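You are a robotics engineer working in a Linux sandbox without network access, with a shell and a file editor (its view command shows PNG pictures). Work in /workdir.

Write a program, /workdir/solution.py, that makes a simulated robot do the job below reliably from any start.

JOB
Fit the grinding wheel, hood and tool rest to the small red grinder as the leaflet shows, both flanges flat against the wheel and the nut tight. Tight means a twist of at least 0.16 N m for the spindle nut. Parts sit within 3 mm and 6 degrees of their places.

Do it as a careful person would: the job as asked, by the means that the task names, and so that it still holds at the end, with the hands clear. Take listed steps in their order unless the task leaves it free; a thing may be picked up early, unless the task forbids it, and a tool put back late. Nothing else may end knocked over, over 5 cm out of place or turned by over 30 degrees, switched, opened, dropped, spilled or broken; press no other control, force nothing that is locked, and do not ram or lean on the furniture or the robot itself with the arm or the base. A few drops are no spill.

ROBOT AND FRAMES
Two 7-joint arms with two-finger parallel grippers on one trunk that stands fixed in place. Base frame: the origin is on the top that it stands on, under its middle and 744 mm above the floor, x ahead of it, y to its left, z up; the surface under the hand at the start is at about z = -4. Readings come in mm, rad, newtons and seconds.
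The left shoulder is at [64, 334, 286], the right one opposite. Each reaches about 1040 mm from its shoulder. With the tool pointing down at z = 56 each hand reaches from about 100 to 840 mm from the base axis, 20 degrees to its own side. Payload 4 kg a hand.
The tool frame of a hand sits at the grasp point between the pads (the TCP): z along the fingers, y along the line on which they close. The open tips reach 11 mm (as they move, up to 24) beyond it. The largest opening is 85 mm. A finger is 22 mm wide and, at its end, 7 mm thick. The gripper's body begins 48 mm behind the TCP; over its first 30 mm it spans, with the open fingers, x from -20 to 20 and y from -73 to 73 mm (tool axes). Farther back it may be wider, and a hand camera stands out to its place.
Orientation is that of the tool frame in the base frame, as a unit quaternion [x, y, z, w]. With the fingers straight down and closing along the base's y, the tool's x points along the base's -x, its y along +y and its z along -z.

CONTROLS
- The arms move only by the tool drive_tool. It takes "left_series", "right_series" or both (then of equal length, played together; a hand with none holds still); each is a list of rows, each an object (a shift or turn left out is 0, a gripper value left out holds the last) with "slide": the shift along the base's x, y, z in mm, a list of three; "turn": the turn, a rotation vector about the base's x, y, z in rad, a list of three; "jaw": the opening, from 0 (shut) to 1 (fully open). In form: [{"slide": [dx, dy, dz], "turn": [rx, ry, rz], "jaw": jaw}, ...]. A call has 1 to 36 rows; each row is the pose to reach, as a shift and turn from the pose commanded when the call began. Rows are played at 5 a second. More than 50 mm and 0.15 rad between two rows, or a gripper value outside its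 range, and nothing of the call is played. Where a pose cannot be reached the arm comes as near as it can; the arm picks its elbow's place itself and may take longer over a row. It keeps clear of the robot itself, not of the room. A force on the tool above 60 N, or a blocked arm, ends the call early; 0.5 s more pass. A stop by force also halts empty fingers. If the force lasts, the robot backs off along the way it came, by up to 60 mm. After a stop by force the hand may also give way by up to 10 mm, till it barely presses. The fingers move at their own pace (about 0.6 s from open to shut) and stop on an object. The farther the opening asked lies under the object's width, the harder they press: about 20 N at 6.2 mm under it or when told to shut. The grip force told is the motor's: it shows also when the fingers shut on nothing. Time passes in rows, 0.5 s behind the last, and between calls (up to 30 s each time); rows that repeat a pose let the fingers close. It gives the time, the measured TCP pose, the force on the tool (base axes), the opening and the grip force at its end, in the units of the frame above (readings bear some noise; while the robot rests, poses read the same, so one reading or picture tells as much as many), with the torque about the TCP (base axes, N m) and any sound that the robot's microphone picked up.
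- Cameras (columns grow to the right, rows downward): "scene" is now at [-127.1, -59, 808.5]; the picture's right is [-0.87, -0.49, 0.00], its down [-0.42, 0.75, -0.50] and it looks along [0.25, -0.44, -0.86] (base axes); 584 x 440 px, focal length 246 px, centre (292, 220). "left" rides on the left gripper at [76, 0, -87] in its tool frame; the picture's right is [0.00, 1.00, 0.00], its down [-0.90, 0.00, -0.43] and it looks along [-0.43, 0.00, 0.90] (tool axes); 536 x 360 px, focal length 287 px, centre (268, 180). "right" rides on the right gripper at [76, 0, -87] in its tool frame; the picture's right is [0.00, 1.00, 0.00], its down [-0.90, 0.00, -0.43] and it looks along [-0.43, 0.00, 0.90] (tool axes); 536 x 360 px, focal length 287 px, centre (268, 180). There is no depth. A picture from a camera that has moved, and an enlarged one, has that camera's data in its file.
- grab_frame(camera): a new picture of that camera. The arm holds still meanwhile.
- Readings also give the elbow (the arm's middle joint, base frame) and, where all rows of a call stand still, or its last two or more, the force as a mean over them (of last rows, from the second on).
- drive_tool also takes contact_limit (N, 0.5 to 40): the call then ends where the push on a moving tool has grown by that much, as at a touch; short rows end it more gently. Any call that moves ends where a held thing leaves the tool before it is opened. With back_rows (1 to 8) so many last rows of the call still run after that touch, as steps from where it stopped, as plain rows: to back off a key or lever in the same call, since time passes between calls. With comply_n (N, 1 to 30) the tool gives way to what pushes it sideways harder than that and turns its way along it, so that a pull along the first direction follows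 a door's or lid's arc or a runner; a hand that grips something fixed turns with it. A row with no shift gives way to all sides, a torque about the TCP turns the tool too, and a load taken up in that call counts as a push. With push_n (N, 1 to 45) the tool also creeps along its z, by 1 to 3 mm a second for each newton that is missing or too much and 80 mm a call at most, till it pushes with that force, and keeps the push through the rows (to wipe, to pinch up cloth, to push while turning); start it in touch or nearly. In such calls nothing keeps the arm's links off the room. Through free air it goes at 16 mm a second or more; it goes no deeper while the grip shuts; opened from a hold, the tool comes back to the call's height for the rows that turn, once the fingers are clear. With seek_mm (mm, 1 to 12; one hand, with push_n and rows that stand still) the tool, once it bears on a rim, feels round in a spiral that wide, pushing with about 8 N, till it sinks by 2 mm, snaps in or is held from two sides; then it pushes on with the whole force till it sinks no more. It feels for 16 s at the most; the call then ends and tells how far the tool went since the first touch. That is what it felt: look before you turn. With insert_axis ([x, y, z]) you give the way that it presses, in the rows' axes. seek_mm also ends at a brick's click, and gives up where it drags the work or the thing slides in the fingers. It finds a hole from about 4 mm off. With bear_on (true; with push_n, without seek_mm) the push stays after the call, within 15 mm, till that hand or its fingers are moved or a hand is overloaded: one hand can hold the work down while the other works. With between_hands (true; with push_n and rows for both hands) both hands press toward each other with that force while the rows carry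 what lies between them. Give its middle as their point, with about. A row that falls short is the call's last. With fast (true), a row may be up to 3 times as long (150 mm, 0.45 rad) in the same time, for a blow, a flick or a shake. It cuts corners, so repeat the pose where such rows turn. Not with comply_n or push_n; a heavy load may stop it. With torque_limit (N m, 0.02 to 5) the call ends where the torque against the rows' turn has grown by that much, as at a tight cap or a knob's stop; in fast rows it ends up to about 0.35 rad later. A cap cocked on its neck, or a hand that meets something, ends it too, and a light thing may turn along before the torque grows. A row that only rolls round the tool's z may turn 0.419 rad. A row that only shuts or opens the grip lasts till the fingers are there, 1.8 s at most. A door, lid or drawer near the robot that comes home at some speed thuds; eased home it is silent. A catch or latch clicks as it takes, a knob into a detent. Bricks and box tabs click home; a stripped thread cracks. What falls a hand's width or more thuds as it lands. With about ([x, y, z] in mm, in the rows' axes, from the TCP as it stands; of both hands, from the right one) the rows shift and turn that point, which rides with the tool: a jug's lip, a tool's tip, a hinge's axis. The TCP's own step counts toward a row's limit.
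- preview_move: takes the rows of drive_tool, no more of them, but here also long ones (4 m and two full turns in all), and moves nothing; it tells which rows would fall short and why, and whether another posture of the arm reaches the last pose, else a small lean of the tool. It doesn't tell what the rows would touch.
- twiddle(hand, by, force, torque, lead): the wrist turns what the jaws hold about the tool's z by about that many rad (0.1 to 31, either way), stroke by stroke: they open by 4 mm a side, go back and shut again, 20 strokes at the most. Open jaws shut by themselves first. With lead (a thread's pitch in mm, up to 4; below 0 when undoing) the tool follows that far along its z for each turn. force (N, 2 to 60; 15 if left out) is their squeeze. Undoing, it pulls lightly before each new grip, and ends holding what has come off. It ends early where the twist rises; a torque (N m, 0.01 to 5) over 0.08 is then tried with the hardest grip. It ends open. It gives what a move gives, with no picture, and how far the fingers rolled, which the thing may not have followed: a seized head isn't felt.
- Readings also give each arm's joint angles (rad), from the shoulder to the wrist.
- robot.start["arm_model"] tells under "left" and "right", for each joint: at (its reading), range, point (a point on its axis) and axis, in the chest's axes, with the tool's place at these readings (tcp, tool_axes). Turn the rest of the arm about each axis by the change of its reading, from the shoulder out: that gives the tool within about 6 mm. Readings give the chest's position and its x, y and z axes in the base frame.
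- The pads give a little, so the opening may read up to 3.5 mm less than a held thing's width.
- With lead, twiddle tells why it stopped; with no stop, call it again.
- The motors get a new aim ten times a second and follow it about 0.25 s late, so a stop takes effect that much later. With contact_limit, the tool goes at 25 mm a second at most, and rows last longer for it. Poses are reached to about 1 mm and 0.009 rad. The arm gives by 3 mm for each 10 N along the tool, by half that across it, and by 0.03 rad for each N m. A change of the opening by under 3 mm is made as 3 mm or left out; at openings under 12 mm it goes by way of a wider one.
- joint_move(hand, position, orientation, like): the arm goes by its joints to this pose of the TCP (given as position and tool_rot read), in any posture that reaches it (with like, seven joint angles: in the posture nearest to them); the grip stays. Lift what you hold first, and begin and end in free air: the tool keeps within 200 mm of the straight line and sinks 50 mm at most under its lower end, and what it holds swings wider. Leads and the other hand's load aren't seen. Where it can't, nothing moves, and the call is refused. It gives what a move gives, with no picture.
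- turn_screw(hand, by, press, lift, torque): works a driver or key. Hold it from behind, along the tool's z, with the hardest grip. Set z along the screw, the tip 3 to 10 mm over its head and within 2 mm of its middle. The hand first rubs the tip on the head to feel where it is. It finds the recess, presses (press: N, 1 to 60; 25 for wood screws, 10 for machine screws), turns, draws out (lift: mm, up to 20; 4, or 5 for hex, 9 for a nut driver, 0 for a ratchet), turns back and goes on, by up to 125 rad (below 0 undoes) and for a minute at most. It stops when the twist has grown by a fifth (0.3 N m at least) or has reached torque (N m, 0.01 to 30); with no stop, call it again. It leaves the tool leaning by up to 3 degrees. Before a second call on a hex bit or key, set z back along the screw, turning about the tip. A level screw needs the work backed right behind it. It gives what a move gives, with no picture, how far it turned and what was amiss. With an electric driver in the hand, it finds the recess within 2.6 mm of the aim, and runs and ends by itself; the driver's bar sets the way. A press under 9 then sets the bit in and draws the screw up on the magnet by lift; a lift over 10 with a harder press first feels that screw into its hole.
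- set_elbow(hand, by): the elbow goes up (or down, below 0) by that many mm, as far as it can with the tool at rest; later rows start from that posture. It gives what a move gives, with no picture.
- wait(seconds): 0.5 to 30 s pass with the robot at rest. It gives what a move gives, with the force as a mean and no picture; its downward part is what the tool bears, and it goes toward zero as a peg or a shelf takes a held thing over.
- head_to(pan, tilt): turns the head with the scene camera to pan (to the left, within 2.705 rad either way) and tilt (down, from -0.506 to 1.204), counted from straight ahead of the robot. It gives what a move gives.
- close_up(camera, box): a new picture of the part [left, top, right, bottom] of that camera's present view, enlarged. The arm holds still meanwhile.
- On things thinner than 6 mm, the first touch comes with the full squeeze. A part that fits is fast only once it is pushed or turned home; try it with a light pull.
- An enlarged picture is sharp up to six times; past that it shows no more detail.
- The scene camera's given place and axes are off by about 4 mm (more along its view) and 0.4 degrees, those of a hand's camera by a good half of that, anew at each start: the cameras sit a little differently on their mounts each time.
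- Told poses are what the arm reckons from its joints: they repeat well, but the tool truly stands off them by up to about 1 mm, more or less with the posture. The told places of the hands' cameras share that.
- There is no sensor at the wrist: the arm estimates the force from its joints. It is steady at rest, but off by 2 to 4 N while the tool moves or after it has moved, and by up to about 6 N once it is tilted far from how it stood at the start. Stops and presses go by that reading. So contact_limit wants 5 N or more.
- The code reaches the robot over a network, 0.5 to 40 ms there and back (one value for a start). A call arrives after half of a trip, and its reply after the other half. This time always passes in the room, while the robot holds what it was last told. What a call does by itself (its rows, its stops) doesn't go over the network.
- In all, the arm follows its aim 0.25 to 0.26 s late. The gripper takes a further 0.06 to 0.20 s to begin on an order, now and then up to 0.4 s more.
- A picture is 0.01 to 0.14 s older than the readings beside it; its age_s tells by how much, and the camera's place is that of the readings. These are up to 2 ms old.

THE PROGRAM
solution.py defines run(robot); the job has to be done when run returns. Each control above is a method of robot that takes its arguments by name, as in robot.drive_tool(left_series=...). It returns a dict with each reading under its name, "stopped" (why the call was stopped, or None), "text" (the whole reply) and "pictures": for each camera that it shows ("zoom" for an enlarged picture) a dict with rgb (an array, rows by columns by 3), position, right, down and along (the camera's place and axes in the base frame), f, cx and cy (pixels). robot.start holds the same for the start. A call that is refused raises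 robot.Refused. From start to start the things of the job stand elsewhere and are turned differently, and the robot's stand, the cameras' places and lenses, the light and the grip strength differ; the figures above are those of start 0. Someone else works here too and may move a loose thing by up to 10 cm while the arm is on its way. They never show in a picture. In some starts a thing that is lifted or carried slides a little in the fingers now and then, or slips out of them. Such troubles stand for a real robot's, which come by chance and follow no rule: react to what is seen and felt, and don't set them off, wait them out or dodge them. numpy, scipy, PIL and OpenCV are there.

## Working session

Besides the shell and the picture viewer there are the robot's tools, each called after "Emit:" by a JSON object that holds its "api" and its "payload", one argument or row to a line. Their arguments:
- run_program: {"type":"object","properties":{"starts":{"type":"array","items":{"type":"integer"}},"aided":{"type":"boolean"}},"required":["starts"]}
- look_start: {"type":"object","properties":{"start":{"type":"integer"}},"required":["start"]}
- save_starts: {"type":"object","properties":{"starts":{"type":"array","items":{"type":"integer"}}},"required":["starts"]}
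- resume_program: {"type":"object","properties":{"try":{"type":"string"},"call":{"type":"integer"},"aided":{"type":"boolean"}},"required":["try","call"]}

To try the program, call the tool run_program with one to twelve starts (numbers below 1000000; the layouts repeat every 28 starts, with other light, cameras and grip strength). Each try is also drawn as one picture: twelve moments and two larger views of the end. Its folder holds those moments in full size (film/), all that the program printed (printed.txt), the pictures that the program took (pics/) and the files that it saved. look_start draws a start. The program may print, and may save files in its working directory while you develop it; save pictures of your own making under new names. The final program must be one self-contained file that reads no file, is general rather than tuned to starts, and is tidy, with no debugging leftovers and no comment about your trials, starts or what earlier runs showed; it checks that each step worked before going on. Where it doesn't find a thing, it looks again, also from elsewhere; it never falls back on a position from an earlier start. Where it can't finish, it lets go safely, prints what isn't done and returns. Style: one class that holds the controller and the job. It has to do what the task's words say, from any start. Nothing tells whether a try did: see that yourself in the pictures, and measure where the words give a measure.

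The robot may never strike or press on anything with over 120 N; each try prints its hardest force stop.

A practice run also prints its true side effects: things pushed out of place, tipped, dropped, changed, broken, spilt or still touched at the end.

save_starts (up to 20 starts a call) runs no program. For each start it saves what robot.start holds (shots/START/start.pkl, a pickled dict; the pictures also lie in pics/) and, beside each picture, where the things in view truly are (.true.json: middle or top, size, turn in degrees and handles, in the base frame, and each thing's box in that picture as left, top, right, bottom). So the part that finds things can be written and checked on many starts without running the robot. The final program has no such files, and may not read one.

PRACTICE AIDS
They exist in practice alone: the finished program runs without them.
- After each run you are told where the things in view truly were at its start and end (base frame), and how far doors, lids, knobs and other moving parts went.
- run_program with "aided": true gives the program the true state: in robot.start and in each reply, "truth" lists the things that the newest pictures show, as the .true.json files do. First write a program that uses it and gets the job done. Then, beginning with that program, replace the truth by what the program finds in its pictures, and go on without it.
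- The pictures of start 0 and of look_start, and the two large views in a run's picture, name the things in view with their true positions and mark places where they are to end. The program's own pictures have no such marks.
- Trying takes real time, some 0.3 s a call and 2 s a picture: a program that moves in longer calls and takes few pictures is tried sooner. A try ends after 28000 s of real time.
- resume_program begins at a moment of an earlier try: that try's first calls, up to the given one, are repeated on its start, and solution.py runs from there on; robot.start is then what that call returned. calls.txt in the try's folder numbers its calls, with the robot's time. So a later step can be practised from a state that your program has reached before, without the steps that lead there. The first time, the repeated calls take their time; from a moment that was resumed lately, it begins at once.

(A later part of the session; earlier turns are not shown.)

Emit:
{"api": "run_program", "payload": {
  "starts": [74,136,137,138,139,140,141,142,143,144,145,146],
  "aided": true
}}

```text
start 74: the program ran to its end; ended at 918 s after 600 calls; force stops 0; side effects: none; picture: runs/060_start74/film.png
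truly, at the start (base frame, mm): spacer collar middle [209.0, 54.0, 18.0], turned 3.0 degrees; wheel flange middle [211.0, 13.0, 30.0], turned -177.0 degrees; grinding wheel middle [222.0, -178.0, 67.0], turned 3.0 degrees; wheel flange middle [217.0, -84.0, 30.0], turned 3.0 degrees; tool rest middle [328.0, 469.0, 26.0], turned -129.0 degrees; wheel hood middle [132.0, 542.0, 67.0], turned -104.0 degrees; spindle nut middle [219.0, -125.0, 23.0], turned 3.0 degrees; leaflet middle [493.0, 175.0, 131.0], turned -97.0 degrees; burnt clutch shoe middle [367.0, 656.0, 8.0], turned -87.0 degrees; burnt clutch shoe middle [373.0, 730.0, 14.0], turned -4.0 degrees; wheel rack middle [216.0, -67.0, 13.0], turned -87.0 degrees; relined clutch shoe middle [223.0, 664.0, 7.0], turned -98.0 degrees; peg holder middle [177.0, 476.0, 14.0], turned -104.0 degrees
truly, at the end (base frame, mm): spacer collar middle [230.0, 150.0, 94.0], turned 176.0 degrees; wheel flange middle [229.0, 139.0, 94.0], turned 176.0 degrees; reducing bush middle [283.0, 132.0, 15.0], turned 146.0 degrees; grinding wheel middle [222.0, -178.0, 68.0], turned 3.0 degrees; wheel flange middle [217.0, -84.0, 30.0], turned 3.0 degrees; tool rest middle [328.0, 469.0, 26.0], turned -129.0 degrees; wheel hood middle [132.0, 542.0, 67.0], turned -104.0 degrees; spindle nut middle [219.0, -125.0, 24.0], turned 3.0 degrees; leaflet middle [493.0, 175.0, 131.0], turned -97.0 degrees; wheel rack middle [216.0, -67.0, 13.0], turned -87.0 degrees; peg holder middle [177.0, 476.0, 14.0], turned -104.0 degrees
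the bush cannot be fitted; not fitted: bush, wheel, outer flange, nut, hood, tool rest

start 136: the program ran to its end; ended at 1618 s after 861 calls; force stops 0; side effects: wf hood on the floor; picture: runs/060_start136/film.png
truly, at the start (base frame, mm): spacer collar middle [142.0, -730.0, 19.0], turned -4.0 degrees; wheel flange middle [139.0, -771.0, 31.0], turned 176.0 degrees; grinding wheel middle [124.0, -963.0, 68.0], turned -4.0 degrees; wheel flange middle [131.0, -868.0, 31.0], turned -4.0 degrees; tool rest middle [199.0, -263.0, 37.0], turned -128.0 degrees; wheel hood middle [137.0, -158.0, 68.0], turned -74.0 degrees; spindle nut middle [128.0, -909.0, 24.0], turned -4.0 degrees; leaflet middle [418.0, -634.0, 142.0], turned -99.0 degrees; burnt clutch shoe middle [307.0, -67.0, 8.0], turned -86.0 degrees; burnt clutch shoe middle [311.0, 8.0, 8.0], turned -93.0 degrees; leaflet middle [521.0, 234.0, 142.0], turned -93.0 degrees; relined clutch shoe middle [315.0, 82.0, 8.0], turned -106.0 degrees; knurled nut middle [328.0, 153.0, 5.0], turned -93.0 degrees
truly, at the end (base frame, mm): grinding wheel middle [176.0, -599.0, 94.0], turned 177.0 degrees; tool rest middle [166.0, -248.0, 14.0], turned -59.0 degrees; wheel hood middle [-524.0, -693.0, -728.0], turned -125.0 degrees
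the hood is not to be found; not fitted: hood, tool rest

start 137: the program ran to its end; ended at 937 s after 682 calls; force stops 0; side effects: none; picture: runs/060_start137/film.png
truly, at the start (base frame, mm): spacer collar middle [435.0, -714.0, 12.0], turned -18.0 degrees; wheel flange middle [422.0, -754.0, 24.0], turned 162.0 degrees; reducing bush middle [408.0, -800.0, 10.0], turned -18.0 degrees; grinding wheel middle [363.0, -942.0, 63.0], turned -18.0 degrees; wheel flange middle [392.0, -849.0, 24.0], turned -18.0 degrees; tool rest middle [359.0, -262.0, 20.0], turned -61.0 degrees; wheel hood middle [399.0, -150.0, 62.0], turned -93.0 degrees; spindle nut middle [380.0, -890.0, 17.0], turned -18.0 degrees; burnt clutch shoe middle [379.0, -33.0, 1.0], turned -77.0 degrees; burnt clutch shoe middle [371.0, 42.0, 1.0], turned -84.0 degrees; peg holder middle [457.0, -208.0, 8.0], turned -93.0 degrees; relined clutch shoe middle [364.0, 115.0, 1.0], turned -97.0 degrees; relined clutch shoe middle [235.0, -50.0, 1.0], turned -88.0 degrees
truly, at the end (base frame, mm): spacer collar middle [330.0, -557.0, 90.0], turned 6.0 degrees; wheel flange middle [331.0, -569.0, 90.0], turned -174.0 degrees; grinding wheel middle [332.0, -582.0, 89.0], turned -174.0 degrees; tool rest middle [252.0, -590.0, 65.0], turned -84.0 degrees; wheel hood middle [353.0, -580.0, 97.0], turned -84.0 degrees; spindle nut middle [335.0, -606.0, 90.0], turned 6.0 degrees; leaflet middle [610.0, -553.0, 133.0], turned -83.0 degrees; wheel rack middle [398.0, -833.0, 7.0], turned -108.0 degrees

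start 138: the program ran to its end; ended at 2140 s after 1120 calls; force stops 1, the hardest at 72 N; side effects: none; picture: runs/060_start138/film.png
truly, at the start (base frame, mm): spacer collar middle [235.0, 8.0, 18.0], turned -5.0 degrees; wheel flange middle [231.0, -32.0, 30.0], turned 175.0 degrees; reducing bush middle [227.0, -77.0, 17.0], turned -5.0 degrees; grinding wheel middle [214.0, -219.0, 67.0], turned -5.0 degrees; wheel flange middle [223.0, -126.0, 30.0], turned -5.0 degrees; tool rest middle [261.0, 415.0, 26.0], turned 12.0 degrees; wheel hood middle [172.0, 553.0, 66.0], turned -60.0 degrees; spindle nut middle [219.0, -167.0, 23.0], turned -5.0 degrees; leaflet middle [526.0, 50.0, 122.0], turned -87.0 degrees; peg holder middle [249.0, 536.0, 14.0], turned -60.0 degrees; wheel rack middle [224.0, -110.0, 13.0], turned -95.0 degrees; burnt clutch shoe middle [362.0, 670.0, 8.0], turned -86.0 degrees
truly, at the end (base frame, mm): spacer collar middle [230.0, 164.0, 93.0], turned 177.0 degrees; grinding wheel middle [229.0, 140.0, 92.0], turned 178.0 degrees; wheel flange middle [228.0, 128.0, 93.0], turned -2.0 degrees; tool rest middle [152.0, 144.0, 69.0], turned -93.0 degrees; wheel hood middle [249.0, 139.0, 100.0], turned -93.0 degrees; spindle nut middle [228.0, 117.0, 93.0], turned 177.0 degrees; leaflet middle [526.0, 50.0, 122.0], turned -87.0 degrees; wheel rack middle [224.0, -110.0, 13.0], turned -95.0 degrees

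start 139: the program ran to its end; ended at 1175 s after 753 calls; force stops 0; side effects: none; picture: runs/060_start139/film.png
truly, at the start (base frame, mm): spacer collar middle [247.0, -565.0, 15.0], turned -22.0 degrees; wheel flange middle [231.0, -602.0, 27.0], turned 158.0 degrees; reducing bush middle [214.0, -644.0, 13.0], turned -22.0 degrees; grinding wheel middle [160.0, -776.0, 63.0], turned -22.0 degrees; wheel flange middle [195.0, -690.0, 27.0], turned -22.0 degrees; tool rest middle [214.0, -108.0, 10.0], turned 44.0 degrees; wheel hood middle [196.0, -41.0, 63.0], turned -70.0 degrees; spindle nut middle [180.0, -727.0, 20.0], turned -22.0 degrees; wheel rack middle [202.0, -675.0, 10.0], turned -112.0 degrees; burnt clutch shoe middle [365.0, 122.0, 4.0], turned -79.0 degrees; peg holder middle [269.0, -70.0, 11.0], turned -70.0 degrees
truly, at the end (base frame, mm): spacer collar middle [297.0, -397.0, 89.0], turned 4.0 degrees; wheel flange middle [298.0, -408.0, 89.0], turned -177.0 degrees; grinding wheel middle [299.0, -421.0, 89.0], turned -177.0 degrees; tool rest middle [222.0, -426.0, 65.0], turned -86.0 degrees; wheel hood middle [319.0, -419.0, 96.0], turned -86.0 degrees; spindle nut middle [301.0, -444.0, 90.0], turned -176.0 degrees; leaflet middle [541.0, -456.0, 121.0], turned -75.0 degrees; wheel rack middle [202.0, -675.0, 10.0], turned -112.0 degrees

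start 140: the program ran to its end; ended at 1385 s after 876 calls; force stops 0; side effects: none; picture: runs/060_start140/film.png
truly, at the start (base frame, mm): spacer collar middle [135.0, -598.0, 16.0], turned -33.0 degrees; wheel flange middle [112.0, -633.0, 28.0], turned 147.0 degrees; reducing bush middle [88.0, -672.0, 15.0], turned -33.0 degrees; grinding wheel middle [9.0, -794.0, 66.0], turned -33.0 degrees; wheel flange middle [60.0, -714.0, 28.0], turned -33.0 degrees; tool rest middle [340.0, -304.0, 24.0], turned 15.0 degrees; wheel hood middle [125.0, -164.0, 65.0], turned -79.0 degrees; spindle nut middle [38.0, -749.0, 21.0], turned -33.0 degrees; wheel rack middle [69.0, -700.0, 11.0], turned -123.0 degrees; burnt clutch shoe middle [369.0, 4.0, 6.0], turned -88.0 degrees; burnt clutch shoe middle [375.0, 79.0, 6.0], turned -95.0 degrees; relined clutch shoe middle [382.0, 152.0, 5.0], turned -108.0 degrees
truly, at the end (base frame, mm): spacer collar middle [221.0, -499.0, 92.0], turned -5.0 degrees; grinding wheel middle [219.0, -524.0, 91.0], turned 176.0 degrees; tool rest middle [140.0, -517.0, 68.0], turned -91.0 degrees; wheel hood middle [239.0, -526.0, 99.0], turned -95.0 degrees; spindle nut middle [217.0, -548.0, 93.0], turned -5.0 degrees; leaflet middle [504.0, -497.0, 126.0], turned -100.0 degrees; wheel rack middle [69.0, -700.0, 11.0], turned -123.0 degrees; peg holder middle [194.0, -204.0, 12.0], turned -78.0 degrees

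start 141: the program ran to its end; ended at 1235 s after 796 calls; force stops 0; side effects: none; picture: runs/060_start141/film.png
truly, at the start (base frame, mm): spacer collar middle [314.0, -565.0, 18.0], turned 21.0 degrees; wheel flange middle [328.0, -602.0, 30.0], turned -159.0 degrees; reducing bush middle [344.0, -644.0, 16.0], turned 21.0 degrees; grinding wheel middle [395.0, -776.0, 66.0], turned 21.0 degrees; wheel flange middle [362.0, -690.0, 30.0], turned 21.0 degrees; tool rest middle [365.0, -175.0, 26.0], turned 89.0 degrees; wheel hood middle [181.0, -70.0, 66.0], turned -107.0 degrees; spindle nut middle [376.0, -728.0, 23.0], turned 21.0 degrees; leaflet middle [603.0, -391.0, 138.0], turned -92.0 degrees; burnt clutch shoe middle [359.0, 77.0, 9.0], turned -76.0 degrees; wheel rack middle [356.0, -675.0, 13.0], turned -69.0 degrees; peg holder middle [221.0, -137.0, 14.0], turned -107.0 degrees; burnt clutch shoe middle [351.0, 152.0, 9.0], turned -83.0 degrees; relined clutch shoe middle [215.0, 58.0, 7.0], turned -87.0 degrees
truly, at the end (base frame, mm): spacer collar middle [316.0, -444.0, 92.0], turned 7.0 degrees; wheel flange middle [318.0, -455.0, 92.0], turned -173.0 degrees; reducing bush middle [319.0, -467.0, 92.0], turned 7.0 degrees; grinding wheel middle [319.0, -467.0, 91.0], turned 7.0 degrees; tool rest middle [243.0, -477.0, 68.0], turned -83.0 degrees; wheel hood middle [339.0, -465.0, 99.0], turned -83.0 degrees; spindle nut middle [322.0, -490.0, 92.0], turned -173.0 degrees; leaflet middle [603.0, -391.0, 138.0], turned -92.0 degrees; wheel rack middle [359.0, -681.0, 13.0], turned -69.0 degrees; peg holder middle [221.0, -137.0, 14.0], turned -107.0 degrees

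start 142: the program ran to its end; ended at 1033 s after 692 calls; force stops 0; side effects: none; picture: runs/060_start142/film.png
truly, at the start (base frame, mm): spacer collar middle [265.0, -326.0, 18.0], turned 51.0 degrees; wheel flange middle [298.0, -352.0, 31.0], turned -129.0 degrees; reducing bush middle [334.0, -381.0, 17.0], turned 51.0 degrees; grinding wheel middle [449.0, -472.0, 68.0], turned 51.0 degrees; wheel flange middle [374.0, -413.0, 31.0], turned 51.0 degrees; tool rest middle [255.0, 76.0, 27.0], turned 19.0 degrees; wheel hood middle [8.0, 138.0, 68.0], turned -46.0 degrees; spindle nut middle [407.0, -439.0, 24.0], turned 51.0 degrees; leaflet middle [512.0, -132.0, 126.0], turned -55.0 degrees; wheel rack middle [361.0, -402.0, 13.0], turned -39.0 degrees
truly, at the end (base frame, mm): spacer collar middle [245.0, -189.0, 95.0], turned -135.0 degrees; wheel flange middle [253.0, -197.0, 95.0], turned -135.0 degrees; grinding wheel middle [262.0, -206.0, 95.0], turned -135.0 degrees; tool rest middle [206.0, -263.0, 71.0], turned -45.0 degrees; wheel hood middle [277.0, -192.0, 102.0], turned -45.0 degrees; spindle nut middle [279.0, -224.0, 96.0], turned -135.0 degrees; leaflet middle [512.0, -132.0, 126.0], turned -55.0 degrees; wheel rack middle [361.0, -402.0, 13.0], turned -39.0 degrees

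start 143: the program ran to its end; ended at 1174 s after 770 calls; force stops 0; side effects: none; picture: runs/060_start143/film.png
truly, at the start (base frame, mm): spacer collar middle [90.0, -660.0, 16.0], turned 6.0 degrees; wheel flange middle [95.0, -701.0, 28.0], turned -174.0 degrees; grinding wheel middle [116.0, -892.0, 66.0], turned 6.0 degrees; wheel flange middle [105.0, -797.0, 28.0], turned 6.0 degrees; tool rest middle [308.0, -410.0, 32.0], turned -10.0 degrees; wheel hood middle [263.0, -185.0, 65.0], turned -124.0 degrees; spindle nut middle [110.0, -839.0, 21.0], turned 6.0 degrees; leaflet middle [491.0, -712.0, 135.0], turned -76.0 degrees; peg holder middle [283.0, -262.0, 12.0], turned -124.0 degrees; leaflet middle [567.0, 207.0, 135.0], turned -91.0 degrees; burnt clutch shoe middle [362.0, -24.0, 6.0], turned -91.0 degrees; relined clutch shoe middle [365.0, 50.0, 5.0], turned -104.0 degrees; burnt clutch shoe middle [360.0, -99.0, 6.0], turned -84.0 degrees
truly, at the end (base frame, mm): spacer collar middle [242.0, -610.0, 93.0], turned -1.0 degrees; grinding wheel middle [242.0, -634.0, 92.0], turned -1.0 degrees; tool rest middle [163.0, -632.0, 68.0], turned -92.0 degrees; wheel hood middle [262.0, -635.0, 100.0], turned -91.0 degrees; spindle nut middle [241.0, -659.0, 93.0], turned -1.0 degrees; leaflet middle [491.0, -712.0, 135.0], turned -76.0 degrees; wheel rack middle [103.0, -780.0, 11.0], turned -84.0 degrees

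start 144: the program ran to its end; ended at 1044 s after 711 calls; force stops 0; side effects: none; picture: runs/060_start144/film.png
truly, at the start (base frame, mm): spacer collar middle [168.0, 2.0, 22.0], turned 28.0 degrees; wheel flange middle [189.0, -37.0, 34.0], turned -152.0 degrees; reducing bush middle [212.0, -80.0, 20.0], turned 28.0 degrees; grinding wheel middle [284.0, -215.0, 74.0], turned 28.0 degrees; wheel flange middle [237.0, -127.0, 34.0], turned 28.0 degrees; tool rest middle [310.0, 497.0, 30.0], turned -51.0 degrees; wheel hood middle [359.0, 450.0, 74.0], turned -89.0 degrees; spindle nut middle [258.0, -165.0, 27.0], turned 28.0 degrees; leaflet middle [527.0, 67.0, 142.0], turned -81.0 degrees; wheel rack middle [229.0, -111.0, 16.0], turned -62.0 degrees; peg holder middle [423.0, 394.0, 17.0], turned -89.0 degrees
truly, at the end (base frame, mm): spacer collar middle [288.0, 141.0, 102.0], turned 1.0 degrees; grinding wheel middle [288.0, 116.0, 101.0], turned -179.0 degrees; wheel flange middle [288.0, 102.0, 102.0], turned 1.0 degrees; tool rest middle [205.0, 114.0, 76.0], turned -89.0 degrees; wheel hood middle [309.0, 116.0, 110.0], turned -89.0 degrees; spindle nut middle [289.0, 90.0, 103.0], turned -179.0 degrees; leaflet middle [544.0, 74.0, 142.0], turned -78.0 degrees; wheel rack middle [229.0, -111.0, 16.0], turned -62.0 degrees; peg holder middle [423.0, 393.0, 17.0], turned -89.0 degrees

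start 145: the program ran to its end; ended at 1542 s after 881 calls; force stops 0; side effects: none; picture: runs/060_start145/film.png
truly, at the start (base frame, mm): spacer collar middle [111.0, -740.0, 17.0], turned 13.0 degrees; wheel flange middle [121.0, -780.0, 29.0], turned -167.0 degrees; reducing bush middle [131.0, -825.0, 15.0], turned 13.0 degrees; grinding wheel middle [164.0, -966.0, 66.0], turned 13.0 degrees; wheel flange middle [143.0, -874.0, 29.0], turned 13.0 degrees; tool rest middle [227.0, -299.0, 25.0], turned -89.0 degrees; wheel hood middle [358.0, -194.0, 66.0], turned -81.0 degrees; spindle nut middle [152.0, -914.0, 22.0], turned 13.0 degrees; burnt clutch shoe middle [375.0, -69.0, 6.0], turned -80.0 degrees; burnt clutch shoe middle [371.0, 6.0, 6.0], turned -87.0 degrees; relined clutch shoe middle [368.0, 79.0, 6.0], turned -100.0 degrees; leaflet middle [557.0, 252.0, 122.0], turned -87.0 degrees; peg holder middle [424.0, -238.0, 13.0], turned -81.0 degrees; knurled nut middle [373.0, 151.0, 3.0], turned -87.0 degrees; wheel rack middle [139.0, -858.0, 12.0], turned -77.0 degrees
truly, at the end (base frame, mm): spacer collar middle [298.0, -588.0, 93.0], turned 3.0 degrees; wheel flange middle [299.0, -600.0, 93.0], turned -177.0 degrees; grinding wheel middle [300.0, -612.0, 92.0], turned -177.0 degrees; wheel flange middle [300.0, -625.0, 93.0], turned 3.0 degrees; tool rest middle [221.0, -617.0, 69.0], turned -87.0 degrees; wheel hood middle [320.0, -610.0, 100.0], turned -87.0 degrees; spindle nut middle [301.0, -636.0, 93.0], turned -177.0 degrees; leaflet middle [498.0, -657.0, 122.0], turned -108.0 degrees; wheel rack middle [139.0, -858.0, 12.0], turned -77.0 degrees

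start 146: the program ran to its end; ended at 839 s after 600 calls; force stops 0; side effects: none; picture: runs/060_start146/film.png
truly, at the start (base frame, mm): spacer collar middle [83.0, -710.0, 11.0], turned 19.0 degrees; wheel flange middle [96.0, -747.0, 23.0], turned -161.0 degrees; grinding wheel middle [156.0, -920.0, 58.0], turned 19.0 degrees; wheel flange middle [126.0, -835.0, 23.0], turned 19.0 degrees; tool rest middle [334.0, -313.0, 19.0], turned -164.0 degrees; wheel hood middle [182.0, -250.0, 58.0], turned -73.0 degrees; spindle nut middle [139.0, -872.0, 16.0], turned 19.0 degrees; burnt clutch shoe middle [365.0, -79.0, 1.0], turned 99.0 degrees; burnt clutch shoe middle [362.0, -2.0, 1.0], turned -88.0 degrees; relined clutch shoe middle [360.0, 72.0, 1.0], turned -101.0 degrees; relined clutch shoe middle [220.0, -84.0, 1.0], turned -92.0 degrees; relined clutch shoe middle [217.0, -9.0, 1.0], turned -83.0 degrees; knurled nut middle [366.0, 144.0, -2.0], turned -88.0 degrees; peg holder middle [251.0, -282.0, 7.0], turned -73.0 degrees; leaflet middle [551.0, 242.0, 122.0], turned -88.0 degrees; leaflet middle [510.0, -690.0, 122.0], turned -85.0 degrees
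truly, at the end (base frame, mm): spacer collar middle [281.0, -591.0, 84.0], turned 2.0 degrees; grinding wheel middle [282.0, -614.0, 83.0], turned 2.0 degrees; tool rest middle [207.0, -617.0, 60.0], turned -88.0 degrees; wheel hood middle [301.0, -613.0, 90.0], turned -88.0 degrees; spindle nut middle [283.0, -637.0, 84.0], turned -178.0 degrees; leaflet middle [510.0, -690.0, 122.0], turned -85.0 degrees; wheel rack middle [121.0, -819.0, 6.0], turned -71.0 degrees; peg holder middle [251.0, -282.0, 7.0], turned -73.0 degrees
```

```bash
cd /workdir && ls && wc -l src/*.py && cat mk.sh && cat sm.sh && grep -E 'PRINT|!!|DROP|STAGED' runs/060_start74/log.txt | cut -c1-200 | head -40
```

```text
__pycache__
base.py
bz.py
dev.py
ed.py
ev.py
ex1.py
ex2.py
fitfing.py
fitgr.py
fithd.py
fitrk.py
hook.py
lay.py
lg.sh
log.txt
mh.py
mk.sh
mont.py
old
ov.py
pc.py
pics
pv.py
rc.py
replay.py
rs.py
runs
rv.py
s3.sh
shots
show.py
sl.py
sm.sh
solution.py
src
start0
t.py
t2.py
tab.py
th.sh
tmp
tr.py
tw.py
tw2.py
   95 src/a_geom.py
  116 src/b_shape.py
  121 src/c_kit.py
  280 src/d_vision.py
  107 src/e_arm.py
  106 src/f_grasp.py
  963 src/g_job.py
 1788 total
#!/bin/bash
cd /workdir; if [ "$1" = final ]; then cat src/[a-z]_*.py > solution.py; else cat src/[a-z]_*.py hook.py $1 > solution.py; fi; python -m py_compile solution.py && (python -m pyflakes solution.py 2>/dev/null | head; wc -l solution.py)
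#!/bin/bash
# sm.sh RUN : one-line summaries
for d in runs/$(printf %03d $((10#$1)))_*; do echo -n "${d:9}: "; awk '/ OFF /{n=$4; if($5!~/^[0-9]/){v=$6;a=$7}else{v=$5;a=$6}; o[n]=v "/" int(a*57.3+.5)} / feel /{f=$4} /REGRASP/{r++} /!!/{t++} / cpu /{c=$4} END{printf "feel %s",f; for(k in o) printf " %s %s",substr(k,1,3),o[k]; print " regr",r+0,"tr",t+0,"cpu",c}' $d/log.txt; grep TWISTS $d/log.txt; done
  98   160 STAGED [ 0.7  1.  -0.8  2.  -0.  -0.1  1.1]
 104   172 STAGED [ 1.4  0.1  0.7  1.8 -0.   1.3 -0.7]
 121   191 DROP collar [217.1  53.9  92.5]
 123   193 !! travel the collar has slipped 
 123   193 PRINT the collar has slipped
 178   276 !! take the inner flange has slipped 
 178   276 PRINT the inner flange has slipped
 238   348 DROP bush [223.7  65.3 115. ]
 240   350 !! travel the bush has slipped 
 240   350 PRINT the bush has slipped
 257   375 !! plan neither hand can take the bush to its place 
 257   375 PRINT neither hand can take the bush to its place
 272   398 !! plan neither hand can take the bush to its place 
 272   398 PRINT neither hand can take the bush to its place
 287   416 !! plan neither hand can take the bush to its place 
 287   416 PRINT neither hand can take the bush to its place
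 302   440 !! plan neither hand can take the bush to its place 
 302   440 PRINT neither hand can take the bush to its place
 317   459 !! plan neither hand can take the bush to its place 
 317   459 PRINT neither hand can take the bush to its place
 333   486 !! plan neither hand can take the bush to its place 
 333   486 PRINT neither hand can take the bush to its place
 348   506 !! plan neither hand can take the bush to its place 
 348   506 PRINT neither hand can take the bush to its place
 363   527 !! plan neither hand can take the bush to its place 
 363   527 PRINT neither hand can take the bush to its place
 378   550 !! plan neither hand can take the bush to its place 
 378   550 PRINT neither hand can take the bush to its place
 393   570 !! plan neither hand can take the bush to its place 
 393   570 PRINT neither hand can take the bush to its place
 408   588 !! plan neither hand can take the bush to its place 
 408   588 PRINT neither hand can take the bush to its place
 423   614 !! plan neither hand can take the bush to its place 
 423   614 PRINT neither hand can take the bush to its place
 439   638 !! plan neither hand can take the bush to its place 
 439   638 PRINT neither hand can take the bush to its place
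 457   684 !! plan neither hand can take the bush to its place 
 457   684 PRINT neither hand can take the bush to its place
 472   705 !! plan neither hand can take the bush to its place 
 472   705 PRINT neither hand can take the bush to its place
```

```bash
cd /workdir && grep -nE 'PRINT|!!|DROP|STAGED' runs/060_start136/log.txt | cut -c1-200 | head -40; cat tmp/drops.py
```

```text
116: 120   169 DROP collar [ 141.8 -728.4   57.8]
117: 122   172 !! take the collar has slipped 
118: 122   172 PRINT the collar has slipped
275: 522   727 DROP hood [ 329.4 -277.7  152.7]
276: 524   730 !! travel the hood has slipped 
277: 524   730 PRINT the hood has slipped
298: 551   787 DROP hood [ 252.9 -308.1   54.9]
299: 553   789 !! take the hood has slipped 
300: 553   789 PRINT the hood has slipped
341: 628   946 !! measure_held the hood is the wrong way round in the fingers 
342: 628   946 PRINT the hood is the wrong way round in the fingers
344: 634   977 !! travel the hood has slipped 
345: 634   977 PRINT the hood has slipped
545: 782  1397 !! call joint_move was refused: it found no way there; nothing moved 
546: 792  1424 !! call joint_move was refused: it found no way there; nothing moved 
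619: 856  1610 !! locate the hood is not to be found 
620: 856  1610 PRINT the hood is not to be found; not fitted: hood, tool rest

_rng = np.random.default_rng(int(time.time() * 1000) % 100000)
_D = {'left': None, 'todo': list(_rng.choice(list(PARTS), 3))}
_grip = Fitter.grip
def _grip2(self, width):
    name = sys._getframe(1).f_locals['name']; _D['left'] = None
    if name in _D['todo']:
        _D['todo'].remove(name); _D['left'] = int(_rng.choice([_rng.integers(2, 8), _rng.integers(5, 30)]))
    return _grip(self, width)
Fitter.grip = _grip2
_play = Fitter.play
def _play2(self, poses, opening=None, **feeling):
    if self.held and _D['left'] is not None and not feeling:
        if _D['left'] < len(poses):
            k, _D['left'] = _D['left'], None
            _play(self, poses[:k + 1]); held, self.held = self.held, None
            P('DROP', held.name, self.tool()[:3, 3]); self.jaw(held.width + 4); self.held = held; self.jaw(0)
        else: _D['left'] -= len(poses)
    return _play(self, poses, opening, **feeling)
Fitter.play = _play2
_mh = Fitter.measure_held
def _mh2(self): _D['left'] = None; return _mh(self)
Fitter.measure_held = _mh2
print = lambda *a: (P('PRINT', *a), builtins.print(*a) if 'not fitted' in str(a[0]) or 'twist' in str(a[0]) else 0)
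```

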